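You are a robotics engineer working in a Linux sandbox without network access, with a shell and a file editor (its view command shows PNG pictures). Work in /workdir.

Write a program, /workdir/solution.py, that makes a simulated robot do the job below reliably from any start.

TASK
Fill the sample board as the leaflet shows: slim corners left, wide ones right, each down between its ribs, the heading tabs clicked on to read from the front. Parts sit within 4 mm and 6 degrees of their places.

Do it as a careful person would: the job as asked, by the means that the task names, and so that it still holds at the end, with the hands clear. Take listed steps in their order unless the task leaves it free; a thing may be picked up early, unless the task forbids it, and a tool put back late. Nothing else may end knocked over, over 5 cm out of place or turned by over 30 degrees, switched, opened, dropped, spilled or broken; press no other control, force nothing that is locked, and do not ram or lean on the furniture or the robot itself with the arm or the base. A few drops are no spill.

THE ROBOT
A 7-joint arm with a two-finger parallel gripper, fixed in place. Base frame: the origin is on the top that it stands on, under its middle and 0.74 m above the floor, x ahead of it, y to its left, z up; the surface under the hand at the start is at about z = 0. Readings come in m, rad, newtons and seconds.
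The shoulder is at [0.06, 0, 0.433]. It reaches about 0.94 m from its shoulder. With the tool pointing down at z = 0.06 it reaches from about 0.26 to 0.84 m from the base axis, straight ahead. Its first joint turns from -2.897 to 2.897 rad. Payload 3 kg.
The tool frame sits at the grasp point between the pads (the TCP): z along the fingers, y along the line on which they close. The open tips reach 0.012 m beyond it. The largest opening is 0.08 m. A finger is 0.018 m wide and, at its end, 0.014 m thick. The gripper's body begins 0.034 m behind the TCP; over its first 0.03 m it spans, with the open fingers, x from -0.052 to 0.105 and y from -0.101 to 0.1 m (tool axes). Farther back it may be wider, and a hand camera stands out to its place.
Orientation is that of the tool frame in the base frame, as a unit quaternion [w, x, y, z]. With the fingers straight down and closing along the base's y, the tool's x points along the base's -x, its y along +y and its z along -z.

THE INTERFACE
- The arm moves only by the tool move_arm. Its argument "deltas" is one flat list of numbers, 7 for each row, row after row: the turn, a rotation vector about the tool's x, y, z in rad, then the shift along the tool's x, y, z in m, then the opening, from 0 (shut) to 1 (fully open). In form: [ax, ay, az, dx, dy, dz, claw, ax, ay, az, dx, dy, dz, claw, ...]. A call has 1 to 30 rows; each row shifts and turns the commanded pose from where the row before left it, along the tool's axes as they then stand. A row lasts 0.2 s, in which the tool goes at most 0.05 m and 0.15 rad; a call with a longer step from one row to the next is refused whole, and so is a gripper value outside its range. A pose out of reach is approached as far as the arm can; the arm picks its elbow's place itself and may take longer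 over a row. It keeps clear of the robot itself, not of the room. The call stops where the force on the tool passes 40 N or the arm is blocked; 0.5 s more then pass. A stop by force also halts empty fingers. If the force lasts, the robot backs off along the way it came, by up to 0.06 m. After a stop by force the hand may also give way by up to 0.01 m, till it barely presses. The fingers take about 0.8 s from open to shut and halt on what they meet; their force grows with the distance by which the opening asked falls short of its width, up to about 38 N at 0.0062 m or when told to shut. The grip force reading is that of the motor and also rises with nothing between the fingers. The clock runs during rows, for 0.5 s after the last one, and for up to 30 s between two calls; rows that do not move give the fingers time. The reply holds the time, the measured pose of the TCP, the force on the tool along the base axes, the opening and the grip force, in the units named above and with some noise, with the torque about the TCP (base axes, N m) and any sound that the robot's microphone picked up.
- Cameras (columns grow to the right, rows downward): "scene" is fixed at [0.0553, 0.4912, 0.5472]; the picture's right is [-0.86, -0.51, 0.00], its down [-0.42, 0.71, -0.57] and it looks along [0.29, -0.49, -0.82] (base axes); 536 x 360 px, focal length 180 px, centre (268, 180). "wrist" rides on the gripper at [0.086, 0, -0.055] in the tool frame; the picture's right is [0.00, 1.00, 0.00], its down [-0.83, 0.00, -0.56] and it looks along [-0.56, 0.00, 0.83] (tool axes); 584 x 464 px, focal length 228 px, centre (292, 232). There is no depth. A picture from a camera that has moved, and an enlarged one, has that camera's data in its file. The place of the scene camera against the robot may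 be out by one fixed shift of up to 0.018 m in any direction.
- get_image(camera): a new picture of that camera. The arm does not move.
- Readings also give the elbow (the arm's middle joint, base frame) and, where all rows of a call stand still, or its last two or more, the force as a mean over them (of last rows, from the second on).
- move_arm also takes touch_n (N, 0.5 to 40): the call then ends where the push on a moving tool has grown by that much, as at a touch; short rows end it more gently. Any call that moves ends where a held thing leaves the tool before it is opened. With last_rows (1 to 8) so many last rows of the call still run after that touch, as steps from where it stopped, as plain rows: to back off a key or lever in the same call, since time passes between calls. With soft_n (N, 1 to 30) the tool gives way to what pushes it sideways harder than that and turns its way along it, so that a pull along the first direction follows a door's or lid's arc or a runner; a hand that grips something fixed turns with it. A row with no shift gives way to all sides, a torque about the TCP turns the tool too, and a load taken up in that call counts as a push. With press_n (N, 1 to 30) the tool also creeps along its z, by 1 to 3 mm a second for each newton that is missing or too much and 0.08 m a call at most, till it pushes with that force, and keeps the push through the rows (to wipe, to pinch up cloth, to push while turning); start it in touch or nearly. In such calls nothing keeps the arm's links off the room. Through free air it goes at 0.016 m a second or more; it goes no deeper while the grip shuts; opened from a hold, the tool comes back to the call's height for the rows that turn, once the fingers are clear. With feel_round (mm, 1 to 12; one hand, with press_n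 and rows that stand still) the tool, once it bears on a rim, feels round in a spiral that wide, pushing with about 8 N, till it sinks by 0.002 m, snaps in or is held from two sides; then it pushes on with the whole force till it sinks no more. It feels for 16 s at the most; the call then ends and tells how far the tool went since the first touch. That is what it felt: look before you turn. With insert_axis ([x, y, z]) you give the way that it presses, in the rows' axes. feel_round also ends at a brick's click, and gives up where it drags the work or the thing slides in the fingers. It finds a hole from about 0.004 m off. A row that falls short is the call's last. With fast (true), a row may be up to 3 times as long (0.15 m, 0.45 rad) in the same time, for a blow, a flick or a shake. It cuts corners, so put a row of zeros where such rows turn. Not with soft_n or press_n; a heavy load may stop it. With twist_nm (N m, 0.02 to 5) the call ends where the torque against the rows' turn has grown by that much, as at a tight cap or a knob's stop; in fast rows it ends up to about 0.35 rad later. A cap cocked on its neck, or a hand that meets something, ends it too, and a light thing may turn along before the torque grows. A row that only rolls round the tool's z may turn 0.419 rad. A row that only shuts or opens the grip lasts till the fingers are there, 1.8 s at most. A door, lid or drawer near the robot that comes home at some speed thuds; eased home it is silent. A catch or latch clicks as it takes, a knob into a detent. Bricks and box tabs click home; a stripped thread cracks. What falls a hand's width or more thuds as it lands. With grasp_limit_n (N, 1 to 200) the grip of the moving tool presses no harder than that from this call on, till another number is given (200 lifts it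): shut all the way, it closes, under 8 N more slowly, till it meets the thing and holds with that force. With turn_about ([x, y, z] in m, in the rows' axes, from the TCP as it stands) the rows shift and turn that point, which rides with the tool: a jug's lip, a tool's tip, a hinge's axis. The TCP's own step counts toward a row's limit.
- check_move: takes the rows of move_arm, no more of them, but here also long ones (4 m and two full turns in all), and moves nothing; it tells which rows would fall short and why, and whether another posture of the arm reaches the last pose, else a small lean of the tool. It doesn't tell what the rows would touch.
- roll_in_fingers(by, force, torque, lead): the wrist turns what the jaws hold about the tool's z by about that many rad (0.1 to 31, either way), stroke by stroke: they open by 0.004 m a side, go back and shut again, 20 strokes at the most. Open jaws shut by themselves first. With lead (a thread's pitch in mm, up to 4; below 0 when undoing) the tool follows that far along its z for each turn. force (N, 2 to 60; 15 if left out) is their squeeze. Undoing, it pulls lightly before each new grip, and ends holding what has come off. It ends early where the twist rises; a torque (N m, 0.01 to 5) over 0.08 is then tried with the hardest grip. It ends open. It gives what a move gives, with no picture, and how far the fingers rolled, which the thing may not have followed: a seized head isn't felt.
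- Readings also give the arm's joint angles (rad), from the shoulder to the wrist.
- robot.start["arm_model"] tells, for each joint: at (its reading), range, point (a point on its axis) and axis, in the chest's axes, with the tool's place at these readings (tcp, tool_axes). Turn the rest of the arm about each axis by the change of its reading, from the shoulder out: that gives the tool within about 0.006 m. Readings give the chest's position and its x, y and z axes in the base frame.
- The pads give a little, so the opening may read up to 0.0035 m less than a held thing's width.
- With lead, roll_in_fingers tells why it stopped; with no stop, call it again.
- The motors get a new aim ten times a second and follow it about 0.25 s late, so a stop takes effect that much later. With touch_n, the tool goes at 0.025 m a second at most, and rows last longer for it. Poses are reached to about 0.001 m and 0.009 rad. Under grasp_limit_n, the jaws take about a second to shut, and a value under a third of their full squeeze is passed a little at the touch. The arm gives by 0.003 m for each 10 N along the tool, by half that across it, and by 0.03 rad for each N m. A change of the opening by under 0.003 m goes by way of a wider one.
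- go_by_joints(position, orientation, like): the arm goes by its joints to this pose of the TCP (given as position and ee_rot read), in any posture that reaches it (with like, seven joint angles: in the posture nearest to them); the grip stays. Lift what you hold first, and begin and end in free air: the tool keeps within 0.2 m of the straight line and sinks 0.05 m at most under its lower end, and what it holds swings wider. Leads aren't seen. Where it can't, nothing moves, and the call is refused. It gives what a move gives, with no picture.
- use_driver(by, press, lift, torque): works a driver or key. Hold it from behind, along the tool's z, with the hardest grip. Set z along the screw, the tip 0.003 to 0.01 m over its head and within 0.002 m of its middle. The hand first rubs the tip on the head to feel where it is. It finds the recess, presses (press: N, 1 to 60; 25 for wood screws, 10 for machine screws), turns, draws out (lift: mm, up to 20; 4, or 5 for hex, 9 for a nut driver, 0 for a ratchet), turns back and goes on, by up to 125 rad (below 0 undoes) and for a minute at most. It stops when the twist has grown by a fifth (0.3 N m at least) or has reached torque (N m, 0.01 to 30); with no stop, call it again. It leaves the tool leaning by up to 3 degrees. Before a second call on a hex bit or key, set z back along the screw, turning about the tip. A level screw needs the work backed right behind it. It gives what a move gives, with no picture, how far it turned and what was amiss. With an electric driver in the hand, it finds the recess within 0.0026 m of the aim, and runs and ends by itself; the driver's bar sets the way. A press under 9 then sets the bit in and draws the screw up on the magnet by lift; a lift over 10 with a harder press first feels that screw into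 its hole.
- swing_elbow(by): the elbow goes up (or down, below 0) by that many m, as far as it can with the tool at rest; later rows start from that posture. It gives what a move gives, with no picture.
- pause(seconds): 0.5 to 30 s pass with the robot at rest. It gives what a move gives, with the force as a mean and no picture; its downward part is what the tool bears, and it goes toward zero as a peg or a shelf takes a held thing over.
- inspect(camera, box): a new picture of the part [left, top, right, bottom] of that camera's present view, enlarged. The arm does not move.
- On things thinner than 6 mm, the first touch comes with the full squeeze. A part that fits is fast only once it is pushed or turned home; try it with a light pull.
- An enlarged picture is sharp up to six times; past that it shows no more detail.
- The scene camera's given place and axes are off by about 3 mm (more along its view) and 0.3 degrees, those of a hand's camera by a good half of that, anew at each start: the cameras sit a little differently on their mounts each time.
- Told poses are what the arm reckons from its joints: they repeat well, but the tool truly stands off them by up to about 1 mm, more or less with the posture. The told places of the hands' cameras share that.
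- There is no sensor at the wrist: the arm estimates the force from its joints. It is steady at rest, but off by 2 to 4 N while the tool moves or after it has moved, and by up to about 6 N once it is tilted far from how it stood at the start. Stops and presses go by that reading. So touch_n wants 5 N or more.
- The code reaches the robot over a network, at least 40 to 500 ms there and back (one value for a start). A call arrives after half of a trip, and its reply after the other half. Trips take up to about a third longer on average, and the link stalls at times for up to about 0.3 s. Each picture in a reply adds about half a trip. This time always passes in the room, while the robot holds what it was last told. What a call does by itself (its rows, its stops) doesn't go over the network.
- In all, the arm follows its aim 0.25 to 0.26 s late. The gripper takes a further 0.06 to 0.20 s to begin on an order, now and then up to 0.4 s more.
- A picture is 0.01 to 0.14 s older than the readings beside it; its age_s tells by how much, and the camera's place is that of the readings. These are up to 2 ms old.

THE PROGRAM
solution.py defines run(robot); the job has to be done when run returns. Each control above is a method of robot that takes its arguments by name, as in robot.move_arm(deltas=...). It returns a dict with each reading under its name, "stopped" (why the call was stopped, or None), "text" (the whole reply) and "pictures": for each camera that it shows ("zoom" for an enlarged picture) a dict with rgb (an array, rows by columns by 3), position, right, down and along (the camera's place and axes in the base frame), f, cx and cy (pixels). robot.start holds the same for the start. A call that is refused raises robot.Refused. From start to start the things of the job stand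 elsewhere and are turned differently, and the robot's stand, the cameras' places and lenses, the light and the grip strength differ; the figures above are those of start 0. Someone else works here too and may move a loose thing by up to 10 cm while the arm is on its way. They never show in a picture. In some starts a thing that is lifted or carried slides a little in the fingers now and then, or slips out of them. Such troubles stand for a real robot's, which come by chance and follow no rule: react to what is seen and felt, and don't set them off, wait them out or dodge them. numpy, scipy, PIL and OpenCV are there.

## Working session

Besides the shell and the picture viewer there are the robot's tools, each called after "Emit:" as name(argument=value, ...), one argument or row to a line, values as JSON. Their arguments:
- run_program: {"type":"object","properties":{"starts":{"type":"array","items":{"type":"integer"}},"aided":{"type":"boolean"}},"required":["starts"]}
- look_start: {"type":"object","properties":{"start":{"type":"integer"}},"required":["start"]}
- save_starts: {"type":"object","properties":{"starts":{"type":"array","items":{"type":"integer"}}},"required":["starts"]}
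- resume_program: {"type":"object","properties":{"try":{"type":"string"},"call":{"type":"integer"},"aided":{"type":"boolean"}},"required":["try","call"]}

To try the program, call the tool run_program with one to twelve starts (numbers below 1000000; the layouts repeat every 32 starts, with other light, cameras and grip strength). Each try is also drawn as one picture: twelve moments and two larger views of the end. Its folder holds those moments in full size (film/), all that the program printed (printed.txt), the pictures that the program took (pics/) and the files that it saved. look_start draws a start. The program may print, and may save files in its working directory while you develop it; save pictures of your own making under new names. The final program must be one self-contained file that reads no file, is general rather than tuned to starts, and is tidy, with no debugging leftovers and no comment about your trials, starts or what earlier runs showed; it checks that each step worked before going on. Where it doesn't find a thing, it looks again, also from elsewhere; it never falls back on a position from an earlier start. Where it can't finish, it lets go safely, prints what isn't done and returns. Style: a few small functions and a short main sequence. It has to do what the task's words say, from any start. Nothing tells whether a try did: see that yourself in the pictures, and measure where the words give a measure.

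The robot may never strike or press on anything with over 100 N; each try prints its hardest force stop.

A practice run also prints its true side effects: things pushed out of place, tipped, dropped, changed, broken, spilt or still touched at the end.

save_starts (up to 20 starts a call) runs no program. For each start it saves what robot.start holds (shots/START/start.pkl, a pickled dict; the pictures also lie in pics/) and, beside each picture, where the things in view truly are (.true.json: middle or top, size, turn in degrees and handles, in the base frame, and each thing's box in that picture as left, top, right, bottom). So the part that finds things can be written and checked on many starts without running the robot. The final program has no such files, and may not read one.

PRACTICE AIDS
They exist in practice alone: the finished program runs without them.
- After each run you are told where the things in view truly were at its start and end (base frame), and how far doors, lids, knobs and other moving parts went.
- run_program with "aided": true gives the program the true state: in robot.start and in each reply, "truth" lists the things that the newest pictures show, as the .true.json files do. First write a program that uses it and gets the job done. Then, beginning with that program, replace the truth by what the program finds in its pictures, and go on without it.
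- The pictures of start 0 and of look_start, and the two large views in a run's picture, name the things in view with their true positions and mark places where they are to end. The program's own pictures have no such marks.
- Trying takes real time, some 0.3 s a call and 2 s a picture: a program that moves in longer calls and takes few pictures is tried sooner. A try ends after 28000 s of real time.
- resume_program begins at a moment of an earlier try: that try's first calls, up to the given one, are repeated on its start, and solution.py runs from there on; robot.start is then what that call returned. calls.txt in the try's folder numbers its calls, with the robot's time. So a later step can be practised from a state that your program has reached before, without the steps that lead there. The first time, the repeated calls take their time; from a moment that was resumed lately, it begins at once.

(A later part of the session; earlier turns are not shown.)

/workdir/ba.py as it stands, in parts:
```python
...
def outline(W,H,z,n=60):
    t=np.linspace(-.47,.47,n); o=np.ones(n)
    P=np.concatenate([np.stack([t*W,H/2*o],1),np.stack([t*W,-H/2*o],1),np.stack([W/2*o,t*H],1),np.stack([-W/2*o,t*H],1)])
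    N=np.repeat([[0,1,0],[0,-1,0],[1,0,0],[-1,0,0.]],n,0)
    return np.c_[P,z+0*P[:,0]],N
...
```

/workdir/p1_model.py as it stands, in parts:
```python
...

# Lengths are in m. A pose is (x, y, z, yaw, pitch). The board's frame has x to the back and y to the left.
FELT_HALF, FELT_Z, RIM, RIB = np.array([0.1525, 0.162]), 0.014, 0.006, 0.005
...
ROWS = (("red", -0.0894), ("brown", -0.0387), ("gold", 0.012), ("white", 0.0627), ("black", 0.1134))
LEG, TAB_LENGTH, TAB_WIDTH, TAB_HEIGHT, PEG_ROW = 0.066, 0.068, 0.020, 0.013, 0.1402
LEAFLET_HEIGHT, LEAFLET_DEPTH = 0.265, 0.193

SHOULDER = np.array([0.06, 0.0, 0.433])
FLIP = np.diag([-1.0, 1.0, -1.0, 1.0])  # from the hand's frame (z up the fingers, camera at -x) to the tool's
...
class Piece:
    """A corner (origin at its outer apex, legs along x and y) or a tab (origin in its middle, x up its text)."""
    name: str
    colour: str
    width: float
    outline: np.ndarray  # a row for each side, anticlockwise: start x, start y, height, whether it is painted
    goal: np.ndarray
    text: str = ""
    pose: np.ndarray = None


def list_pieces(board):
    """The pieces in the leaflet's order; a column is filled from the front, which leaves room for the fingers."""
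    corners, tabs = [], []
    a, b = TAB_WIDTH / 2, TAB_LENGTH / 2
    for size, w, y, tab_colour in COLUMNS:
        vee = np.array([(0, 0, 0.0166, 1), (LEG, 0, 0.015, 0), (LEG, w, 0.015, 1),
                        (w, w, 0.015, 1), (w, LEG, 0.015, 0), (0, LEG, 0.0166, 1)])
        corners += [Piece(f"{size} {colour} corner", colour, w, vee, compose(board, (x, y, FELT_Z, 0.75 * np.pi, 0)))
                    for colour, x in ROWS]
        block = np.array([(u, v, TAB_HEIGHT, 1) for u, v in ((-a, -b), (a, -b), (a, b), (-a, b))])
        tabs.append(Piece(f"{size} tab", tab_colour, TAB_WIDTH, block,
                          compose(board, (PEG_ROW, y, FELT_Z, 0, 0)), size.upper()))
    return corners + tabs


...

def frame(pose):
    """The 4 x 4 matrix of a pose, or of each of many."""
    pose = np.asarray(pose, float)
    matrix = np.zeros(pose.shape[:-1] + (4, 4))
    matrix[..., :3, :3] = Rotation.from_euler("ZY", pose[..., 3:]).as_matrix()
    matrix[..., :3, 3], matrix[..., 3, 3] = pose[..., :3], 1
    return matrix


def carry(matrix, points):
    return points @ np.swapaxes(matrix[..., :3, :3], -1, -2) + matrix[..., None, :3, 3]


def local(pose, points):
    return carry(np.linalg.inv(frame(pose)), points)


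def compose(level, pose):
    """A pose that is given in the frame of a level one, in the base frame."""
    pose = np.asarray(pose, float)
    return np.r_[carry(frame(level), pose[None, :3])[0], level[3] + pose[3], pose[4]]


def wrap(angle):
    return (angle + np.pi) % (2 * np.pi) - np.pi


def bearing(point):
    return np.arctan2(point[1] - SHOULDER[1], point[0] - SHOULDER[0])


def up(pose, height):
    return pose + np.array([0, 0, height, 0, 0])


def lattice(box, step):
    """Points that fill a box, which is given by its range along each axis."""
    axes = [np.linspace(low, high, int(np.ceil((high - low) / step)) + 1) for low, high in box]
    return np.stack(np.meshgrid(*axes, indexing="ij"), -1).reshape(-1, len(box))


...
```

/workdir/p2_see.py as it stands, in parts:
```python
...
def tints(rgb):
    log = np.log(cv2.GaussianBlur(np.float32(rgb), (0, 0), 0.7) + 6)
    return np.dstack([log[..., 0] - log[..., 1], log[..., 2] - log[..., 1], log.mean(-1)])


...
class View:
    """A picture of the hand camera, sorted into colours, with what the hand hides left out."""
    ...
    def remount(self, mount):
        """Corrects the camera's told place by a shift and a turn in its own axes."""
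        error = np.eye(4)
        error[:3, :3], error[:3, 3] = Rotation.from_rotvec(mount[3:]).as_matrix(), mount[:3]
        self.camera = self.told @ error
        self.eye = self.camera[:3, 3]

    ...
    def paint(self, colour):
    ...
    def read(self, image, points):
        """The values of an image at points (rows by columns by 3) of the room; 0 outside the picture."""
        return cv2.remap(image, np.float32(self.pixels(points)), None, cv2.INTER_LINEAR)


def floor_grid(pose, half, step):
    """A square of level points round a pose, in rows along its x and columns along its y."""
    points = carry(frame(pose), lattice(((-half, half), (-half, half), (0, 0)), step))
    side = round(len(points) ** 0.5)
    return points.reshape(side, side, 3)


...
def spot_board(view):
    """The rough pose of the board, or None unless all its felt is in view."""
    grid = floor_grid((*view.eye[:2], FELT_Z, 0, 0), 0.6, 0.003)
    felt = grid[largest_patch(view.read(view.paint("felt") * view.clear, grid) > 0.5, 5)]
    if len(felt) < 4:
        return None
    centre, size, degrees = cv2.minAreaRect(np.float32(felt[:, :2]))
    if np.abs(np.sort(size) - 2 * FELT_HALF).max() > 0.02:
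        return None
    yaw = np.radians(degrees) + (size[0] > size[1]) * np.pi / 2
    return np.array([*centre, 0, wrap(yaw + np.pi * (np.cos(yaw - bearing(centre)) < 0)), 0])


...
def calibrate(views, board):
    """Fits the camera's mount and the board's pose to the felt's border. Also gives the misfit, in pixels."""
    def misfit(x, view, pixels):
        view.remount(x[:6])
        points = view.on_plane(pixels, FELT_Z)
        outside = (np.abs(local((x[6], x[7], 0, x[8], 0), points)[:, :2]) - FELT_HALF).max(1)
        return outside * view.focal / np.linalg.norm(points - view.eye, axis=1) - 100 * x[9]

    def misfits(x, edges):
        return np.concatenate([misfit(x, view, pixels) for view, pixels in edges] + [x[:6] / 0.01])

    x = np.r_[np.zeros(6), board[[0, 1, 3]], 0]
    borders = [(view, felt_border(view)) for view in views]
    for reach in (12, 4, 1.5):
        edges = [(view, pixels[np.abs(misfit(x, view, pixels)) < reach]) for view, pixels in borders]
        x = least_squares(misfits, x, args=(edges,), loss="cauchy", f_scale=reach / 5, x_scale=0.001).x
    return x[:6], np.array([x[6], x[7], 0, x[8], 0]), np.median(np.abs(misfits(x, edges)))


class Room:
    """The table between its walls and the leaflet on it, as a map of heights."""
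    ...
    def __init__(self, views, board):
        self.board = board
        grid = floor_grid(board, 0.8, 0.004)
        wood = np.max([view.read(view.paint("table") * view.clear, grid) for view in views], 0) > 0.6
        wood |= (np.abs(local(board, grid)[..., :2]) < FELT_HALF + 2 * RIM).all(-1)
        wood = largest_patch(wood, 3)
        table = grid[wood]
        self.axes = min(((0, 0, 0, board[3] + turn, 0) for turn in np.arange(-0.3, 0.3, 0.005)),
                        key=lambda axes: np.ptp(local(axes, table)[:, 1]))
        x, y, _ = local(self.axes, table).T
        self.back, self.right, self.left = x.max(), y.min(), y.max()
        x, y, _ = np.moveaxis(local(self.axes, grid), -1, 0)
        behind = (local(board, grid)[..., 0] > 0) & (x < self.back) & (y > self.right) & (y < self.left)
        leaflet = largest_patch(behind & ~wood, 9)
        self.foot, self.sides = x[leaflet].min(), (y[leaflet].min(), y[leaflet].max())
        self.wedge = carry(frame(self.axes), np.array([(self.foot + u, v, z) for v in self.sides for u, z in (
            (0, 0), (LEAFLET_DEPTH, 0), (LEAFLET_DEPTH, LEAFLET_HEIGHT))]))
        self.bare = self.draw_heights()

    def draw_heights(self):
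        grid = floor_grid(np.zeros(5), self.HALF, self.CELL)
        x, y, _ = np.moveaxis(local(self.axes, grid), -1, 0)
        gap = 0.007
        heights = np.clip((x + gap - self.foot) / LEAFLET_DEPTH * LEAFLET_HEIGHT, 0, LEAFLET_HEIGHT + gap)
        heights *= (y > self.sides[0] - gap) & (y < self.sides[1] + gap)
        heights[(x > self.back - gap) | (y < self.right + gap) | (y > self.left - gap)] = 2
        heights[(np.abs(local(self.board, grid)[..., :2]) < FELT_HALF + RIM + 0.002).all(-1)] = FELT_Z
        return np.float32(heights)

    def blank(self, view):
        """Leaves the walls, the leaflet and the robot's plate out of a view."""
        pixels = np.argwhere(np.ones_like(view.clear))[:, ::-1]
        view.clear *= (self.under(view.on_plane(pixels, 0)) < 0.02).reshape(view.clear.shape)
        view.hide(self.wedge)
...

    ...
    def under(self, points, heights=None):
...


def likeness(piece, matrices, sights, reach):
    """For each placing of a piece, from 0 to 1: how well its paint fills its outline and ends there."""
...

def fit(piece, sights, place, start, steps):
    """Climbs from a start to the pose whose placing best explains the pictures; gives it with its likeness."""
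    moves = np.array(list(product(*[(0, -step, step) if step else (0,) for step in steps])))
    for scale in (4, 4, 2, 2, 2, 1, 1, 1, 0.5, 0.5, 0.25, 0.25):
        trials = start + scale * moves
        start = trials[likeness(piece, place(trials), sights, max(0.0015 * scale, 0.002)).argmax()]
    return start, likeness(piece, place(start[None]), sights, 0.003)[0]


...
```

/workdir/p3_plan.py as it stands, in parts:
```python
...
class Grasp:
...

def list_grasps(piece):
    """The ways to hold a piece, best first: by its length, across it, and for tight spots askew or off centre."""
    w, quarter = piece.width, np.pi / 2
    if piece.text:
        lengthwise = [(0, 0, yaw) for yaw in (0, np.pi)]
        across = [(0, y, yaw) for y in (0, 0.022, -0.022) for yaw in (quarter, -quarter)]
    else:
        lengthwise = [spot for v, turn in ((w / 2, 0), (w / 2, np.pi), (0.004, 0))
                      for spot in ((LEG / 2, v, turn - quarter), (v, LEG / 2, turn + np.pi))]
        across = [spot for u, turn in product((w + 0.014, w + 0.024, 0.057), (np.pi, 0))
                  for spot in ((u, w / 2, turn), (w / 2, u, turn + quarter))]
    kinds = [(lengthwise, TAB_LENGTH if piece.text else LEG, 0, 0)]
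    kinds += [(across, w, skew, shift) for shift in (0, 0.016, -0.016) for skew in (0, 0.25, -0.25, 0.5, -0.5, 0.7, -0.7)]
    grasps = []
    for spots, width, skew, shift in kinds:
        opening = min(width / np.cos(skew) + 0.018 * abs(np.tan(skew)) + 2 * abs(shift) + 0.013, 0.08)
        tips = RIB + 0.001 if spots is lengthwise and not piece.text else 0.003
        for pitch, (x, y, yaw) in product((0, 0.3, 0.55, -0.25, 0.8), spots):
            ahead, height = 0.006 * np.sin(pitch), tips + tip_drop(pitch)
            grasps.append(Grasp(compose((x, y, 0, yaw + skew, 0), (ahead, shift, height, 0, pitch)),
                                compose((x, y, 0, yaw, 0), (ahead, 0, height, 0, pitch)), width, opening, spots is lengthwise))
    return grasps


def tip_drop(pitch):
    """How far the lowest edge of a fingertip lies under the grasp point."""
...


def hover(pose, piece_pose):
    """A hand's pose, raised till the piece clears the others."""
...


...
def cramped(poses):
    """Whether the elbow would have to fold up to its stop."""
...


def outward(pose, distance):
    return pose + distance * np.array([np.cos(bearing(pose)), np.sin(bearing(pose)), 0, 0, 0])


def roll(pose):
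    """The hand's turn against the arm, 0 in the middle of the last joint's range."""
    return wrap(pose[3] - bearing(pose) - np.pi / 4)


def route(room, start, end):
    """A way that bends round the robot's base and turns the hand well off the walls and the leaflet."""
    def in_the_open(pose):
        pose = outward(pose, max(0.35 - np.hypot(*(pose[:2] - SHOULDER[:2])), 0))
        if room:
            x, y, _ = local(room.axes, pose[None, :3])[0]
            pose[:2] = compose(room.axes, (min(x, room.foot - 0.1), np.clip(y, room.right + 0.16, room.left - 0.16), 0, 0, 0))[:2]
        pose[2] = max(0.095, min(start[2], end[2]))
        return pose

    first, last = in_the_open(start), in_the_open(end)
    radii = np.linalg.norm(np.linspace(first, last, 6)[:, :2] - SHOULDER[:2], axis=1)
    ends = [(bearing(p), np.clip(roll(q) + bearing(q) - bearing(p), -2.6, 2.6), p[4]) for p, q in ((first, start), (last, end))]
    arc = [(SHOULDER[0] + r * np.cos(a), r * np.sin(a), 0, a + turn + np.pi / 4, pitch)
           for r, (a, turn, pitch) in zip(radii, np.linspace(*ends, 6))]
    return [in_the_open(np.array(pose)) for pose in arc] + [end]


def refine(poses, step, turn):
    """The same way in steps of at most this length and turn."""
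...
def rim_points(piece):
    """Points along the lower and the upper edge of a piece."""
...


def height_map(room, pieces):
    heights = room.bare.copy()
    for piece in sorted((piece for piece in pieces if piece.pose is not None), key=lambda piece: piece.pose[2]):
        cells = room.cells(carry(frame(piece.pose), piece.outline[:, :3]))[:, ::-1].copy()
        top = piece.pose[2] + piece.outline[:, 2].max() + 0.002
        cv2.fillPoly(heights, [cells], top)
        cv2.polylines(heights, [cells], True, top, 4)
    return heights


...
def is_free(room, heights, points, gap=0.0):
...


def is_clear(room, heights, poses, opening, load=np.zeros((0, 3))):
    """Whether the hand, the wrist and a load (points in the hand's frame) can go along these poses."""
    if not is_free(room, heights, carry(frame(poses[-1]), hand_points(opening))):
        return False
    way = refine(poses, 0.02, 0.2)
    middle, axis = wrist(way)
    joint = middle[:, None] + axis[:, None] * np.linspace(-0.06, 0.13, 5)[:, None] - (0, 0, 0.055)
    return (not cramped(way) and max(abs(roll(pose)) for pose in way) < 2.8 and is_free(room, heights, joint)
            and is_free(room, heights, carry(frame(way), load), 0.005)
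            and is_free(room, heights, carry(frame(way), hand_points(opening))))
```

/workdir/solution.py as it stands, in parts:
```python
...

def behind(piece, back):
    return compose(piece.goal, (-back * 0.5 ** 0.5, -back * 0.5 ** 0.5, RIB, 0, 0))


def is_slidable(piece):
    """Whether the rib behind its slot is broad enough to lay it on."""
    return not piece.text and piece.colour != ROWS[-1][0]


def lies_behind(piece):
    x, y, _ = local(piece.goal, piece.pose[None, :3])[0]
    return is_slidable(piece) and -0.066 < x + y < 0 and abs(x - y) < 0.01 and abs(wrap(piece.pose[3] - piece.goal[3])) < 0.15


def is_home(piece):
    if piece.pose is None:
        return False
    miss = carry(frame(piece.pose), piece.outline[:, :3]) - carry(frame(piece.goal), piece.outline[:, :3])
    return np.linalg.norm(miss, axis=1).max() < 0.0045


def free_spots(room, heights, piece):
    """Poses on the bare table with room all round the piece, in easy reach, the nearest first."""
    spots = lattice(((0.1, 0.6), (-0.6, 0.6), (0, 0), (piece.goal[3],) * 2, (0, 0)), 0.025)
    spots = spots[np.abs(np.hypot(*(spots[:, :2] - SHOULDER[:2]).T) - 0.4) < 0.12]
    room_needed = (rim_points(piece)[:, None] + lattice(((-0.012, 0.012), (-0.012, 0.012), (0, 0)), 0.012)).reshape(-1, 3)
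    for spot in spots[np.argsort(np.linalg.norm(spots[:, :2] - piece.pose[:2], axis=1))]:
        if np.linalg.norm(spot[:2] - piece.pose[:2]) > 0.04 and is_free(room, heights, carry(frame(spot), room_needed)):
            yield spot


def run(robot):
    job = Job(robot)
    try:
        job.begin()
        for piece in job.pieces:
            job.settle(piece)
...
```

View /workdir/v/a.png

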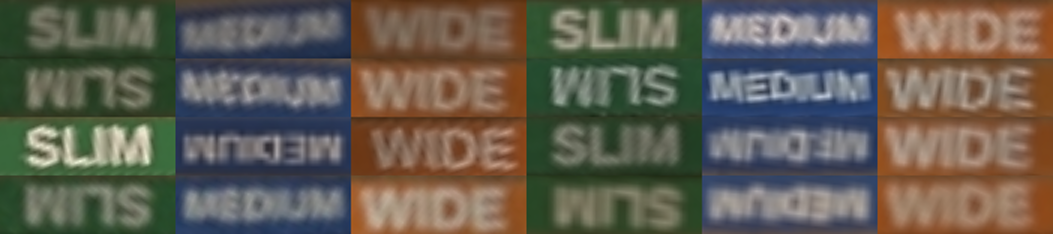

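```bash
cd /workdir && mkdir -p old && cp p[0-9]_*.py old/ && python - <<'E'
s=open('p1_model.py').read()
s=s.replace('''# Lengths are in m. A pose is (x, y, z, yaw, pitch). The board's frame has x to the back and y to the left.''','''# Lengths are in m. A pose is (x, y, z, yaw, pitch, roll). The board's frame has x to the back and y to the left.''')
s=s.replace('''LEAFLET_HEIGHT, LEAFLET_DEPTH = 0.265, 0.193
''','''LETTERING = {"SLIM": (0.041, 0.013), "MEDIUM": (0.051, 0.010), "WIDE": (0.047, 0.0135)}
LEAFLET_HEIGHT, LEAFLET_DEPTH = 0.265, 0.193

# Where the hand looks from, in the board's frame.
BOARD_VIEWS = ((0.05, 0, 0.28, 0, 0.45, 0), (0.03, 0, 0.24, -1.0, 0.4, 0), (0.02, -0.08, 0.11, -0.8, 0.25, 0),
               (0.02, 0.08, 0.11, 0.8, 0.25, 0), (0, 0, 0.24, 1.5, 0.4, 0))
TABLE_VIEWS = ((-0.02, 0.28, 0.26, 0, 0.5, 0), (0.17, 0.28, 0.28, 0, 0.25, 0),
               (0.17, -0.28, 0.28, 0, 0.25, 0), (0, -0.28, 0.26, 0, 0.5, 0))
''')
s=s.replace('or a tab (origin in its middle, x up its text)','or a tab (origin in its middle, x along its text)')
s=s.replace('''    goal: np.ndarray
''','''    slot: np.ndarray     # its place in the board's frame
''').replace('''    pose: np.ndarray = None
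''','''    goal: np.ndarray = None
    pose: np.ndarray = None
''')
s=s.replace('def list_pieces(board):','def list_pieces():').replace('a, b = TAB_WIDTH / 2, TAB_LENGTH / 2','a, b = TAB_LENGTH / 2, TAB_WIDTH / 2')
s=s.replace('''vee, compose(board, (x, y, FELT_Z, 0.75 * np.pi, 0)))
                    for colour, x in ROWS]''','''vee, at(x, y, FELT_Z, 0.75 * np.pi)) for colour, x in ROWS]''')
s=s.replace('''block,
                          compose(board, (PEG_ROW, y, FELT_Z, 0, 0)), size.upper()))''','''block, at(PEG_ROW, y, FELT_Z, -np.pi / 2), size.upper()))''')
s=s.replace('''def frame(pose):''','''def at(x=0.0, y=0.0, z=0.0, yaw=0.0, pitch=0.0, roll=0.0):
    return np.array([x, y, z, yaw, pitch, roll], float)


def frame(pose):''').replace('from_euler("ZY",','from_euler("ZYX",')
s=s.replace(s[s.index('def compose('):s.index('def wrap(')],'''def pose_of(matrix):
    return np.r_[matrix[:3, 3], Rotation.from_matrix(matrix[:3, :3]).as_euler("ZYX")]


def compose(outer, inner):
    """A pose that is given in the frame of another, in the base frame."""
    return pose_of(frame(outer) @ frame(inner))


''')
s=s.replace('return pose + np.array([0, 0, height, 0, 0])','return pose + at(z=height)')
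s=s.replace('''def lattice(box, step):''','''def top_of(piece, pose):
    return carry(frame(pose), piece.outline[:, :3])


def apart(piece, pose, other):
    """How far a piece moves, at the most, from one pose to another."""
    return np.linalg.norm(top_of(piece, pose) - top_of(piece, other), axis=1).max()


def lattice(box, step):''')
open('p1_model.py','w').write(s)

s=open('p2_see.py').read()
s=s.replace('floor_grid((*view.eye[:2], FELT_Z, 0, 0), 0.6, 0.003)','floor_grid(at(*view.eye[:2], FELT_Z), 0.6, 0.003)')
s=s.replace('np.array([*centre, 0, wrap(yaw + np.pi * (np.cos(yaw - bearing(centre)) < 0)), 0])','at(*centre, yaw=wrap(yaw + np.pi * (np.cos(yaw - bearing(centre)) < 0)))')
s=s.replace('local((x[6], x[7], 0, x[8], 0), points)','local(at(x[6], x[7], yaw=x[8]), points)').replace('np.array([x[6], x[7], 0, x[8], 0])','at(x[6], x[7], yaw=x[8])')
s=s.replace('min(((0, 0, 0, board[3] + turn, 0) for','min((at(yaw=board[3] + turn) for').replace('floor_grid(np.zeros(5), self.HALF','floor_grid(at(), self.HALF')
s=s[:s.index('def fit(')]+'''def fit(piece, sights, start, steps, place=frame):
    """Climbs from a start to the pose whose placing best explains the pictures; gives it with its likeness."""
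    moves = np.array([move for move in product(*[(0, -step, step) if step else (0,) for step in steps])
                      if np.count_nonzero(move) <= 3])
    for scale in (4, 4, 2, 2, 2, 1, 1, 1, 0.5, 0.5, 0.25, 0.25):
        trials = start + scale * moves
        start = trials[likeness(piece, place(trials), sights, max(0.0015 * scale, 0.002)).argmax()]
    return start, likeness(piece, place(start[None]), sights, 0.003)[0]


def fit_resting(piece, sights, start):
    """Fits a piece as lying flat on the table or the board, unless it is clearly propped up on something."""
    flat, flat_score = fit(piece, sights, start, at(0.001, 0.001, 0.001 * (start[2] > 0), 0.02))
    free, free_score = fit(piece, sights, flat, at(0.001, 0.001, 0.001, 0.02, 0.025, 0.025))
    raised = (top_of(piece, free) - top_of(piece, flat))[:, 2].max() > 0.006
    return (free, free_score) if raised and free_score > flat_score + 0.04 else (flat, flat_score)


def read_tab(tab, pose, views):
    """Turns a tab's pose the way its lettering runs; also tells how well that could be read."""
    word = cv2.putText(np.zeros((120, 800), np.uint8), tab.text, (20, 100), cv2.FONT_HERSHEY_SIMPLEX, 3, 255, 12)
    x, y, w, h = cv2.boundingRect(word)
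    size = [round(length / 0.0005) for length in LETTERING[tab.text]]
    word = cv2.GaussianBlur(cv2.resize(np.float32(word[y:y + h, x:x + w]), size, interpolation=cv2.INTER_AREA), (0, 0), 1.2)
    face = floor_grid(compose(pose, at(z=TAB_HEIGHT, yaw=-np.pi / 2)), 0.03, 0.0005)[41:-41]
    match = np.zeros(2)
    for view in views:
        patch = view.read(view.tint, face)[..., 2]
        match += view.read(view.clear, face).mean() * np.array(
            [cv2.matchTemplate(np.float32(turned), word, cv2.TM_CCOEFF_NORMED).max() for turned in (patch, patch[::-1, ::-1])])
    return compose(pose, at(yaw=np.pi * match.argmax())), match.max()


def likely_poses(piece, sights, room):
    """Rough poses, best first and each in another spot, at which a piece of this colour may lie."""
    grid = floor_grid(room.board, 0.7, 0.005)
    grid[..., 2] = room.under(grid)
    painted = np.sum([view.read(paint * view.clear, grid + (0, 0, 0.015)) for view, paint in sights], 0)
    seen = np.sum([view.read(view.clear, grid) for view, _ in sights], 0)
    seeds = grid[(painted > 0.4 * seen + 0.1) & (grid[..., 2] < 0.02)]
    poses = np.array([at(*seed, yaw) for seed in seeds for yaw in np.arange(0, 2 * np.pi, 0.2)]).reshape(-1, 6)
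    if len(poses):
        poses[:, :3] = carry(frame(poses), np.array([(-0.008, -0.008, 0)]) * (not piece.text))[:, 0]
        scores = np.concatenate([likeness(piece, frame(some), sights, 0.007) for some in np.array_split(poses, len(poses) // 5000 + 1)])
        while scores.max() > 0.15:
            best = poses[scores.argmax()]
            scores[np.linalg.norm(poses[:, :2] - best[:2], axis=1) < 0.03] = 0
            yield best


def search(pieces, views, room):
    """Finds the pieces of one colour anywhere on the table; the pose of one that isn't seen becomes None."""
    sights = [(view, view.paint(pieces[0].colour)) for view in views]
    found = []
    for rough in islice(likely_poses(pieces[len(pieces) // 2], sights, room), len(pieces) + 2):
        near = [sight for sight in sights if sight[0].read(sight[0].clear, top_of(pieces[0], rough)[None]).any()]
        found.append([fit_resting(piece, near, rough) for piece in pieces])
    for piece in pieces:
        piece.pose = None
    table = np.array([[score for _, score in fits] for fits in found]).reshape(-1, len(pieces))
    for spot, number in zip(*linear_sum_assignment(-table)):
        piece, (pose, score) = pieces[number], found[spot][number]
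        if score > 0.35:
            piece.pose = read_tab(piece, pose, views)[0] if piece.text else pose


def refit(piece, view, start, spread, steps, place=frame):
    """Fits a piece in one close view, beginning anywhere within spread of start; None if it isn't there."""
    sights = [(view, view.paint(piece.colour))]
    scale = np.where(steps, steps, 1)
    trials = start + scale * lattice([(-r, r) for r in spread / scale], 5)
    best = trials[likeness(piece, place(trials), sights, 0.006).argmax()]
    pose, score = fit(piece, sights, best, steps, place)
    return pose if score > 0.45 else None


'''
open('p2_see.py','w').write(s)

s=open('p3_plan.py').read()
s=s.replace('def list_grasps(piece):','@cache\ndef list_grasps(piece):')
s=s.replace('''        lengthwise = [(0, 0, yaw) for yaw in (0, np.pi)]
        across = [(0, y, yaw) for y in (0, 0.022, -0.022) for yaw in (quarter, -quarter)]''','''        lengthwise = [(0, 0, yaw) for yaw in (quarter, -quarter)]
        across = [(x, 0, yaw) for x in (0, 0.022, -0.022) for yaw in (0, np.pi)]''')
s=s.replace('''Grasp(compose((x, y, 0, yaw + skew, 0), (ahead, shift, height, 0, pitch)),
                                compose((x, y, 0, yaw, 0), (ahead, 0, height, 0, pitch)), width''','''Grasp(compose(at(x, y, 0, yaw + skew), at(ahead, shift, height, 0, pitch)),
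                                compose(at(x, y, 0, yaw), at(ahead, 0, height, 0, pitch)), width''')
s=s.replace('pose + distance * np.array([np.cos(bearing(pose)), np.sin(bearing(pose)), 0, 0, 0])','pose + distance * at(np.cos(bearing(pose)), np.sin(bearing(pose)))')
s=s.replace('def roll(pose)','def twist(pose)').replace('abs(roll(pose))','abs(twist(pose))').replace('np.clip(roll(q)','np.clip(twist(q)')
s=s.replace('compose(room.axes, (min(x, room.foot - 0.1), np.clip(y, room.right + 0.16, room.left - 0.16), 0, 0, 0))','compose(room.axes, at(min(x, room.foot - 0.1), np.clip(y, room.right + 0.16, room.left - 0.16)))')
s=s.replace('max(0.095, min(','max(0.08, min(')
s=s.replace('-2.6, 2.6), p[4]) for p, q','-2.6, 2.6), *p[4:]) for p, q')
s=s.replace('''    arc = [(SHOULDER[0] + r * np.cos(a), r * np.sin(a), 0, a + turn + np.pi / 4, pitch)
           for r, (a, turn, pitch) in zip(radii, np.linspace(*ends, 6))]
    return [in_the_open(np.array(pose)) for pose in arc] + [end]''','''    return [in_the_open(at(SHOULDER[0] + r * np.cos(a), r * np.sin(a), 0, a + turn + np.pi / 4, *lean))
            for r, (a, turn, *lean) in zip(radii, np.linspace(*ends, 6))] + [end]''')
s=s.replace('''        cells = room.cells(carry(frame(piece.pose), piece.outline[:, :3]))[:, ::-1].copy()
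        top = piece.pose[2] + piece.outline[:, 2].max() + 0.002
''','''        corners = top_of(piece, piece.pose)
        cells, top = room.cells(corners)[:, ::-1].copy(), corners[:, 2].max() + 0.002
''')
s=s.rstrip('\n')+'''


def behind(piece, back):
    return compose(piece.goal, at(-back * 0.5 ** 0.5, -back * 0.5 ** 0.5, RIB))


def is_slidable(piece):
    """Whether the rib behind its slot is broad enough to lay it on."""
    return not piece.text and piece.colour != ROWS[-1][0]


def lies_behind(piece):
    x, y, _ = local(piece.goal, piece.pose[None, :3])[0]
    return is_slidable(piece) and -0.066 < x + y < 0 and abs(x - y) < 0.01 and abs(wrap(piece.pose[3] - piece.goal[3])) < 0.15


def is_level(pose):
    return np.abs(pose[4:]).max() < 0.05 and pose[2] < FELT_Z + RIB + 0.003


def is_home(piece):
    return piece.pose is not None and apart(piece, piece.pose, piece.goal) < 0.004


def free_spots(room, heights, piece):
    """Poses on the bare table with room all round the piece, in easy reach, the nearest first."""
    spots = lattice(((0.1, 0.6), (-0.6, 0.6), (0, 0), (piece.goal[3],) * 2, (0, 0), (0, 0)), 0.025)
    spots = spots[np.abs(np.hypot(*(spots[:, :2] - SHOULDER[:2]).T) - 0.4) < 0.12]
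    room_needed = (rim_points(piece)[:, None] + lattice(((-0.012, 0.012), (-0.012, 0.012), (0, 0)), 0.012)).reshape(-1, 3)
    for spot in spots[np.argsort(np.linalg.norm(spots[:, :2] - piece.pose[:2], axis=1))]:
        if np.linalg.norm(spot[:2] - piece.pose[:2]) > 0.04 and is_free(room, heights, carry(frame(spot), room_needed)):
            yield spot


'''
open('p3_plan.py','w').write(s)
E
cat > p4_act.py <<'E'
# ---------------------------------------------------------------- acting

class Trouble(Exception):
    """A step has not worked."""


class Arm:
    """Moves the hand through poses, always counting from where it was last measured."""

    def __init__(self, robot):
        self.robot, self.opening = robot, 0.08
        self.note(robot.start)

    def note(self, reply):
        self.reply, self.width = reply, reply["gripper_width"]
        tool = np.eye(4)
        tool[:3, :3], tool[:3, 3] = Rotation.from_quat(np.roll(reply["ee_rot"], -1)).as_matrix(), reply["position"]
        self.hand = tool @ FLIP
        self.pose = pose_of(self.hand)

    def rows(self, poses):
        tools = np.r_[[self.hand], frame(poses)] @ FLIP
        steps = np.linalg.inv(tools[:-1]) @ tools[1:]
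        turns = Rotation.from_matrix(steps[:, :3, :3]).as_rotvec()
        return np.c_[turns, steps[:, :3, 3], np.full(len(steps), self.opening / 0.08)].ravel().tolist()

    def reaches(self, poses):
        try:
            return "every row is in reach" in self.robot.check_move(deltas=self.rows(poses))["text"]
        except self.robot.Refused:
            return False

    def attempt(self, poses, step=0.04, **options):
        """Goes as far along the poses as it can; tells whether it got to the last."""
        way = refine([self.pose, *poses], step, 0.125)[1:]
        for stretch in np.array_split(way, -(-len(way) // 30)):
            self.note(self.robot.move_arm(deltas=self.rows(stretch), **options))
            miss = self.pose - stretch[-1]
            if self.reply["stopped"] or np.linalg.norm(miss[:3]) > 0.008 or abs(wrap(miss[3])) > 0.06:
                return False
        return True

    def go(self, poses, **options):
        if not self.attempt(poses, **options):
            raise Trouble(f"the arm did not arrive ({self.reply['stopped'] or 'it fell short'})")

    def press_down(self, force, **options):
        self.attempt([self.pose] * 8, press_n=force, insert_axis=(-(self.hand @ FLIP)[2, :3]).tolist(), **options)

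    def grip(self, opening):
        self.opening = opening
        self.note(self.robot.move_arm(deltas=[0] * 6 + [opening / 0.08]))


class Job:
    """What is known of the place, and the steps that are taken in it."""

    def __init__(self, robot):
        self.arm, self.room, self.pieces = Arm(robot), None, list_pieces()
        self.grey, self.mount = None, np.zeros(6)

    def look(self):
        picture = self.arm.robot.get_image(camera="wrist")["pictures"]["wrist"]
        if self.grey is None:  # the gripper's grey body fills the picture's last rows
            self.grey = np.median(tints(picture["rgb"])[-10:], (0, 1))
        return View(picture, self.arm.hand, self.arm.width, self.grey, self.mount)

    def look_from(self, pose):
        while cramped(outward(pose, -0.015)):
            pose = outward(pose, 0.01)
        self.arm.go(route(self.room, self.arm.pose, pose))
        return self.look()

    def find_board(self):
        """Finds the board from above and calibrates the camera on it; gives its pose and the views."""
        for y in (0.05, 0.18, -0.08):
            first = self.look_from(at(0.38, y, 0.34, pitch=0.45))
            board = spot_board(first)
            if board is not None:
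                views = [first] + [self.look_from(compose(board, pose)) for pose in BOARD_VIEWS]
                self.mount, board, misfit = calibrate(views, board)
                if misfit < 0.3:
                    return board, views
        raise Trouble("the board was not found")

    def survey(self, shift=0.0):
        """Finds the board, the room and all the pieces afresh."""
        self.arm.opening = 0.08
        board, views = self.find_board()
        views += [self.look_from(compose(board, at(shift) + pose)) for pose in TABLE_VIEWS]
        for view in views:
            view.remount(self.mount)
        self.room = Room(views, board)
        for view in views:
            self.room.blank(view)
        for piece in self.pieces:
            piece.goal = compose(board, piece.slot)
        for colour in dict.fromkeys(piece.colour for piece in self.pieces):
            search([piece for piece in self.pieces if piece.colour == colour], views, self.room)

    def recheck(self, piece, expected):
        """Measures a piece from close by."""
        view, rise = self.look(), 0.001 * (expected[2] > 0 and is_level(expected))
        piece.pose = refit(piece, view, expected, at(0.015, 0.015, 0, 0.2), at(0.001, 0.001, rise, 0.02))
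        if piece.pose is None:
            raise Trouble(f"the {piece.name} is not where it was")
        if piece.text:
            piece.pose, _ = read_tab(piece, piece.pose, [view])

    def choose(self, piece):
        """A grasp and a target: the piece's place, else the rib behind it, else a spot to take it from anew."""
        room, heights = self.room, height_map(self.room, self.pieces)
        others = height_map(room, [other for other in self.pieces if other is not piece])
        grasps, rim = list_grasps(piece), rim_points(piece)

        def way(start, pose, grip):
            hand = compose(pose, grip)
            return route(room, start, hover(hand, pose)) + [hand]

        def can_hold(grasp, pose):
            approach = way(self.arm.pose, pose, grasp.held)
            return is_clear(room, others, approach[-3:], grasp.opening, local(grasp.held, rim)) and self.arm.reaches(approach)

        @cache
        def can_take(grasp):
            approach = way(self.arm.pose, piece.pose, grasp.pose)
            load = local(grasp.held, rim) if piece.pose[2] == 0 else rim[:0]
            return (is_clear(room, heights, approach, grasp.opening)
                    and is_clear(room, others, approach[-3:], grasp.width, load) and self.arm.reaches(approach))

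        def can_bring(grasp, target):
            lifted = hover(compose(piece.pose, grasp.pose), piece.pose)
            return can_take(grasp) and can_hold(grasp, target) and is_clear(
                room, others, [lifted] + way(lifted, target, grasp.held), grasp.width, local(grasp.held, rim))

        targets = [piece.goal] + [behind(piece, back) for back in (0.012, 0.02, 0.027, 0.034, 0.041) if is_slidable(piece)]
        endings = [(grasp, target) for target in targets for grasp in grasps if grasp.lengthwise]
        for grasp, target in endings:
            if is_level(piece.pose) and can_bring(grasp, target):
                return grasp, target
        firsts = list(islice(filter(can_take, grasps), 4))
        seconds = list(islice((grasp for grasp, target in endings if firsts and can_hold(grasp, target)), 3))
        for spot in free_spots(room, others, piece):
            if any(can_hold(second, spot) for second in seconds) or (firsts and not seconds and piece.pose[2] > 0):
                for first in firsts:
                    if can_bring(first, spot):
                        return first, spot
        raise Trouble(f"there is no way to take the {piece.name} to its place")

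    def pick(self, piece, grasp):
        """Takes hold of a piece and lifts it; gives False if a close look shows that a new plan is needed."""
        planned, self.arm.opening = piece.pose, grasp.opening
        self.arm.go(route(self.room, self.arm.pose, hover(compose(planned, grasp.pose), planned)))
        self.recheck(piece, planned)
        if apart(piece, piece.pose, planned) > 0.008:
            return False
        hand = compose(piece.pose, grasp.pose)
        self.arm.go([up(hand, 0.02), hand], touch_n=8)
        self.arm.grip(0)
        if not -0.005 < self.arm.width - grasp.width < grasp.opening - grasp.width - 0.006:
            self.arm.grip(grasp.opening)
            raise Trouble(f"the fingers missed the {piece.name}")
        self.arm.go([hover(hand, piece.pose)], step=0.015)
        return True

    def has_slid(self, piece, grasp):
        """Whether the piece is seen to sit in the fingers otherwise than it was taken."""
        in_hand = np.linalg.inv(frame(grasp.held))
        slide = refit(piece, self.look(), at(), at(0.015), at(0.001), lambda shifts: self.arm.hand @ frame(shifts) @ in_hand)
        return slide is None or abs(slide[0]) > 0.003

    def seat(self, piece, hand):
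        """Lowers a piece into its slot or onto its pegs, feeling round for them; tells whether it went home."""
        self.arm.go([up(hand, 0.009)], step=0.01)
        self.arm.press_down(25 if piece.text else 10, feel_round=4)
        clicked = not piece.text or "heard" in self.arm.reply["text"]
        return clicked and self.arm.pose[2] - hand[2] < 0.0025

    def put(self, piece, grasp, target):
        """Sets a piece down; one that will not go into its place is taken back to where it lay."""
        hand = compose(target, grasp.held)
        self.arm.go(route(self.room, self.arm.pose, hover(hand, target)))
        if target[2] > 0 and self.has_slid(piece, grasp) or target is piece.goal and not self.seat(piece, hand):
            print(f"The {piece.name} does not sit right and is taken anew.")
            self.arm.go([hover(hand, target)], step=0.015)
            target, hand = piece.pose, compose(piece.pose, grasp.pose)
            self.arm.go(route(self.room, self.arm.pose, hover(hand, target)))
        if target is not piece.goal:
            self.arm.attempt([up(hand, 0.015), up(hand, 0.0005)], touch_n=8)
        self.arm.grip(grasp.opening)
        self.arm.go([hover(hand, target)], step=0.015)
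        self.recheck(piece, target)

    def slide(self, piece):
        """Pushes a corner that lies behind its slot into it, the fingers astride its apex."""
        heights = height_map(self.room, [other for other in self.pieces if other is not piece])
        ahead = at(*piece.goal[:3], self.room.board[3])
        back = local(ahead, piece.pose[None, :3])[0, 0]
        for pitch, opening in product((0.15, 0.35, 0.55), (0.04, 0.025)):
            lead, drop = 0.009 * np.cos(pitch) + 0.012 * np.sin(pitch), tip_drop(pitch)
            end = compose(ahead, at(lead - opening / 2, 0, RIB + 0.002 + drop, 0, pitch))
            start = compose(ahead, at(lead - opening / 2 + back + 0.01, 0, RIB + 0.002 + drop, 0, pitch))
            approach = route(self.room, self.arm.pose, up(start, 0.025))
            if is_clear(self.room, heights, approach + [start, end], opening) and self.arm.reaches(approach + [start, end]):
                self.arm.opening = opening
                self.arm.go(approach)
                self.arm.go([start], touch_n=8)
                self.arm.attempt([end], step=0.004, touch_n=8)
                self.arm.go([start, up(start, 0.025)], step=0.015)
                self.recheck(piece, piece.goal)
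                return True
        return False

    def let_go(self):
        """Sets down whatever the hand may hold, and raises the hand."""
        if self.arm.opening == 0 and self.arm.width > 0.005:
            self.arm.attempt([up(self.arm.pose, 0.016 - self.arm.pose[2])], touch_n=8)
            self.arm.grip(min(self.arm.width + 0.008, 0.08))
        self.arm.attempt([up(self.arm.pose, max(0.065 - self.arm.pose[2], 0))], step=0.015)

    def settle(self, piece):
        """Works on a piece till it is seen in its place, looking round afresh after any trouble."""
        surveys = 0
        for _ in range(12):
            try:
                if is_home(piece) or piece.pose is None and surveys == 3:
                    return
                if piece.pose is None:
                    surveys += 1
                    self.survey(shift=0.03 * (1 - surveys))
                elif not (lies_behind(piece) and self.slide(piece)):
                    grasp, target = self.choose(piece)
                    if self.pick(piece, grasp):
                        self.put(piece, grasp, target)
            except Trouble as trouble:
                print(f"Trying again: {trouble}.")
                self.let_go()
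                piece.pose = None


def run(robot):
    job = Job(robot)
    try:
        job.survey()
        for _ in range(3):
            for piece in job.pieces:
                job.settle(piece)
            job.survey()
            if all(map(is_home, job.pieces)):
                break
    except Trouble as trouble:
        print(f"Stopped: {trouble}.")
        job.let_go()
    left = [piece.name for piece in job.pieces if not is_home(piece)]
    print("Not done: " + ", ".join(left) if left else "The board is filled.")
E
cat > dbg.py <<'E'


# ======== dev only
import pickle as _pk, time as _t, traceback as _tb
_LOG = open("log.txt", "w"); _REC = []; _ST = {"truth": None, "n": 0, "pic": 0}
def _log(*a): print(f"[{_ST['n']}]", *a, file=_LOG, flush=True)
def _mm(p): return None if p is None else "(%.1f %.1f %.1f %.1f°" % (p[0]*1e3, p[1]*1e3, p[2]*1e3, np.degrees(wrap(p[3]))) + (" %.0f° %.0f°)" % tuple(np.degrees(p[4:])) if np.abs(p[4:]).max() > .008 else ")")
def _true(piece):
    name = piece.colour + " heading tab" if piece.text else piece.name + " sample"
    for t in _ST["truth"] or []:
        if t["name"] == name:
            a = np.radians(t["yaw"] + 90); c = np.array(t["centre"]); tilt = np.radians(t["tilt"])
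            if piece.text: return at(c[0], c[1], c[2] - .007, wrap(a - np.pi / 2), tilt)
            return at(*(c[:2] + np.array([np.cos(a), np.sin(a)]) * (.0467 + .707 * piece.width) / 2), c[2] - .009, wrap(a + .75 * np.pi), tilt)
class _Proxy:
    def __init__(s, r): s.r = r; s.start = r.start; s.Refused = r.Refused
    def __getattr__(s, k):
        def f(**kw):
            _ST["n"] += 1
            out = getattr(s.r, k)(**kw)
            if k in ("get_image", "inspect"): _ST["truth"] = out.get("truth"); _ST["pic"] += 1; _ST["last"] = out["pictures"]
            elif k == "check_move":
                if "every row is in reach" not in out["text"]: _log("  check:", out["text"][:150].replace("\n", " "))
            else:
                extra = [l for l in out["text"].split("\n") if not l.startswith(("clock", "position", "ee_rot", "wrist_force", "ft_torque", "gripper_width", "grip_force", "joint angles", "elbow", "chest", "mean force", "joints allow", "head pan", "hardest press", "stops so far", "stopped in"))]
                _log(" ", k, len(kw.get("deltas", [])) // 7, {a: b for a, b in kw.items() if a not in ("deltas", "insert_axis")} or "", np.round(np.array(out["position"]) * 1e3, 1).tolist(), "w%.1f" % (out["gripper_width"] * 1e3), "F", np.round(out["wrist_force"]).tolist(), "q4 %.2f t%.0f" % (out["joint angles"][3], out["clock"]), (out["stopped"] or "").split(";")[0], " ".join(extra)[:260])
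                if "leant" in out["text"] or "thud" in out["text"]: _log("ALERT", " ".join(extra)[:200])
            return out
        return f
def _wrap(owner, name, after):
    old = owner[name] if isinstance(owner, dict) else getattr(owner, name)
    def new(*a, **k):
        out = old(*a, **k); after(out, *a, **k); return out
    if isinstance(owner, dict): owner[name] = new
    else: setattr(owner, name, new)
_G = globals()
def _a_fit(out, *a): _ST["score"] = out[1]; _ST["fit"] = out[0]
_wrap(_G, "fit", _a_fit)
def _a_refit(out, piece, view, start, spread, steps, place=frame):
    M = place(_ST["fit"][None])[0]; e = pose_of(M); T = _true(piece)
    _log("refit" if place is frame else "held ", piece.name, "pic", _ST["pic"], "score %.2f" % _ST["score"], "moved", _mm(_ST["fit"] - start), "err", None if T is None else _mm(e - T), "true-goal", None if T is None or np.linalg.norm(T[:2] - piece.goal[:2]) > .06 else _mm(T - piece.goal))
    _REC.append(dict(kind="refit", pic=_ST["pic"], piece=piece.name, start=start, fit=_ST["fit"], M=M, M0=place(start[None])[0], true=T, held=place is not frame, score=_ST["score"]))
_wrap(_G, "refit", _a_refit)
def _a_look(out, job): _REC.append(dict(kind="look", pic=_ST["pic"], picture=_ST["last"]["wrist"], hand=job.arm.hand, width=job.arm.width, truth=_ST["truth"]))
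_wrap(Job, "look", _a_look)
_wrap(Job, "choose", lambda out, job, p: _log("CHOOSE", p.name, "at", _mm(p.pose), "grasp", _mm(out[0].pose), "w", out[0].width, "to", "goal" if out[1] is p.goal else _mm(out[1])))
_wrap(Job, "seat", lambda out, job, p, hand: _log("SEAT", p.name, out, _mm(job.arm.pose - hand), (job.arm.reply["stopped"] or "").split(";")[0][-50:], "heard" in job.arm.reply["text"]))
def _a_find(out, job, **k):
    _ST["job"] = job
    _REC.append(dict(kind="survey", pic=_ST["pic"], mount=job.mount, board=job.room.board, poses=[p.pose for p in job.pieces]))
    _log("FOUND", "; ".join(f"{p.name[:-7] if not p.text else p.name}:{'=' + _mm(p.pose - p.goal) if is_home(p) else _mm(p.pose)}" for p in job.pieces))
_wrap(Job, "survey", _a_find)
_wrap(_G, "calibrate", lambda out, *a: _log("CAL", np.round(out[0] * 1e3, 1), _mm(out[1]), round(out[2], 3)))
_run = run
def run(robot):
    global print
    import builtins
    def print(*a, **k):
        if "file" in k: builtins.print(*a, **k)
        else: _log("PRINT", *a); _ST["said"] = _ST.get("said", []) + [a[0]]
    t0 = _t.process_time()
    try: _run(_Proxy(robot))
    except Exception: _log(_tb.format_exc()); print(_tb.format_exc()[-400:])
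    _log("cpu", _t.process_time() - t0)
    builtins.print(len(_ST.get("said", [])), "prints; last:", _ST.get("said", [""])[-1])
    job = _ST.get("job")
    if job: _pk.dump(dict(rec=_REC, grey=job.grey, mount=job.mount, board=job.room.board), open("rec.pkl", "wb"))
E
cat > build.sh <<'E'
#!/bin/bash
cd /workdir
if [ "$1" = final ]; then cat p[0-9]_*.py > solution.py; else cat p[0-9]_*.py dbg.py $1 > solution.py; fi
python -c "import ast;ast.parse(open('solution.py').read())" && wc -l solution.py
E
cat > x_offsets.py <<'E'
_OFF = [(0,0),(2,0),(-2,0),(0,2),(0,-2),(3,0),(-3,0),(0,3),(0,-3),(3,3),(-3,-3),(3,-3),(-3,3),(4,0),(-4,0),(3,0),(0,3),(-3,-2)]
_seat = Job.seat; _tried = set()
def _seat2(job, p, hand):
    o = _OFF[job.pieces.index(p)] if p not in _tried else (0, 0); _tried.add(p); _log("OFFSET", o)
    hand2 = hand + np.r_[frame(at(yaw=hand[3]))[:3, :2] @ o / 1000, 0, 0, 0]
    return _seat(job, p, hand2)
Job.seat = _seat2
E
./build.sh x_offsets.py
```

```text
915 solution.py
```

Emit:
run_program(
  starts=[5,14],
  aided=true,
)

```text
start 5: the program ran to its end; ended at 878 s after 497 calls; force stops 3, the hardest at 40 N; side effects: none; picture: runs/013_start5/film.png
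truly, at the start (base frame, m): sample board middle [0.367, -0.073, 0.011], turned -91.0 degrees; slim white corner sample middle [0.305, 0.172, 0.009], turned -106.0 degrees; slim brown corner sample middle [0.257, 0.336, 0.009], turned -95.0 degrees; slim red corner sample middle [0.427, 0.184, 0.009], turned -69.0 degrees; medium white corner sample middle [0.197, 0.188, 0.009], turned -123.0 degrees; medium gold corner sample middle [0.445, 0.325, 0.009], turned -90.0 degrees; wide white corner sample middle [0.369, 0.308, 0.009], turned -92.0 degrees; wide gold corner sample middle [0.509, -0.317, 0.009], turned -87.0 degrees; wide brown corner sample middle [0.529, 0.309, 0.009], turned -92.0 degrees; wide red corner sample middle [0.509, 0.184, 0.009], turned -89.0 degrees; blue heading tab middle [0.623, 0.213, 0.007], turned -82.0 degrees; orange heading tab middle [0.643, -0.346, 0.007], turned 59.0 degrees; sample board leaflet middle [0.644, -0.065, 0.133], turned -90.0 degrees
truly, at the end (base frame, m): sample board middle [0.364, -0.074, 0.011], turned -90.0 degrees; slim black corner sample middle [0.451, 0.033, 0.023], turned -91.0 degrees; slim white corner sample middle [0.401, 0.034, 0.023], turned -91.0 degrees; slim gold corner sample middle [0.35, 0.034, 0.023], turned -90.0 degrees; slim brown corner sample middle [0.257, 0.336, 0.009], turned -95.0 degrees; slim red corner sample middle [0.248, 0.036, 0.023], turned -90.0 degrees; medium black corner sample middle [0.449, -0.074, 0.023], turned -90.0 degrees; medium white corner sample middle [0.397, -0.074, 0.023], turned -90.0 degrees; medium gold corner sample middle [0.348, -0.074, 0.023], turned -90.0 degrees; medium brown corner sample middle [0.296, -0.073, 0.023], turned -90.0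 degrees; medium red corner sample middle [0.245, -0.073, 0.023], turned -90.0 degrees; wide black corner sample middle [0.445, -0.183, 0.023], turned -90.0 degrees; wide white corner sample middle [0.395, -0.182, 0.023], turned -90.0 degrees; wide gold corner sample middle [0.345, -0.182, 0.023], turned -91.0 degrees; wide brown corner sample middle [0.294, -0.182, 0.023], turned -90.0 degrees; wide red corner sample middle [0.241, -0.181, 0.023], turned -90.0 degrees
17 prints; last: Not done: slim brown corner, slim white corner, slim tab, wide tab

start 14: the program ran to its end; ended at 1005 s after 837 calls; force stops 4, the hardest at 40 N; side effects: none; picture: runs/013_start14/film.png
truly, at the start (base frame, m): sample board middle [0.363, -0.067, 0.011], turned -90.0 degrees; slim white corner sample middle [0.353, 0.181, 0.009], turned -93.0 degrees; slim brown corner sample middle [0.301, 0.327, 0.009], turned -88.0 degrees; slim red corner sample middle [0.44, 0.195, 0.009], turned -85.0 degrees; medium black corner sample middle [0.205, -0.406, 0.009], turned -97.0 degrees; medium white corner sample middle [0.254, 0.178, 0.009], turned -108.0 degrees; medium gold corner sample middle [0.451, 0.349, 0.009], turned -84.0 degrees; wide white corner sample middle [0.369, 0.308, 0.009], turned -92.0 degrees; wide brown corner sample middle [0.542, 0.335, 0.009], turned -85.0 degrees; wide red corner sample middle [0.509, 0.184, 0.009], turned -89.0 degrees; blue heading tab middle [0.599, 0.233, 0.007], turned -99.0 degrees; sample board leaflet middle [0.648, -0.057, 0.133], turned -90.0 degrees
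truly, at the end (base frame, m): sample board middle [0.357, -0.069, 0.011], turned -90.0 degrees; slim black corner sample middle [0.443, 0.04, 0.023], turned -90.0 degrees; slim white corner sample middle [0.392, 0.039, 0.023], turned -89.0 degrees; slim gold corner sample middle [0.342, 0.039, 0.023], turned -90.0 degrees; slim brown corner sample middle [0.29, 0.039, 0.023], turned -90.0 degrees; medium black corner sample middle [0.442, -0.068, 0.023], turned -90.0 degrees; medium white corner sample middle [0.391, -0.069, 0.023], turned -90.0 degrees; medium gold corner sample middle [0.451, 0.349, 0.009], turned -84.0 degrees; wide gold corner sample middle [0.338, -0.177, 0.023], turned -90.0 degrees; wide brown corner sample middle [0.542, 0.335, 0.009], turned -85.0 degrees; green heading tab middle [0.495, 0.04, 0.021], turned -90.0 degrees; blue heading tab middle [0.498, 0.225, 0.007], turned -86.0 degrees; orange heading tab middle [0.588, -0.392, 0.007], turned -71.0 degrees; sample board leaflet middle [0.648, -0.057, 0.133], turned -90.0 degrees
22 prints; last: Not done: medium gold corner, wide brown corner, medium tab, wide tab
```

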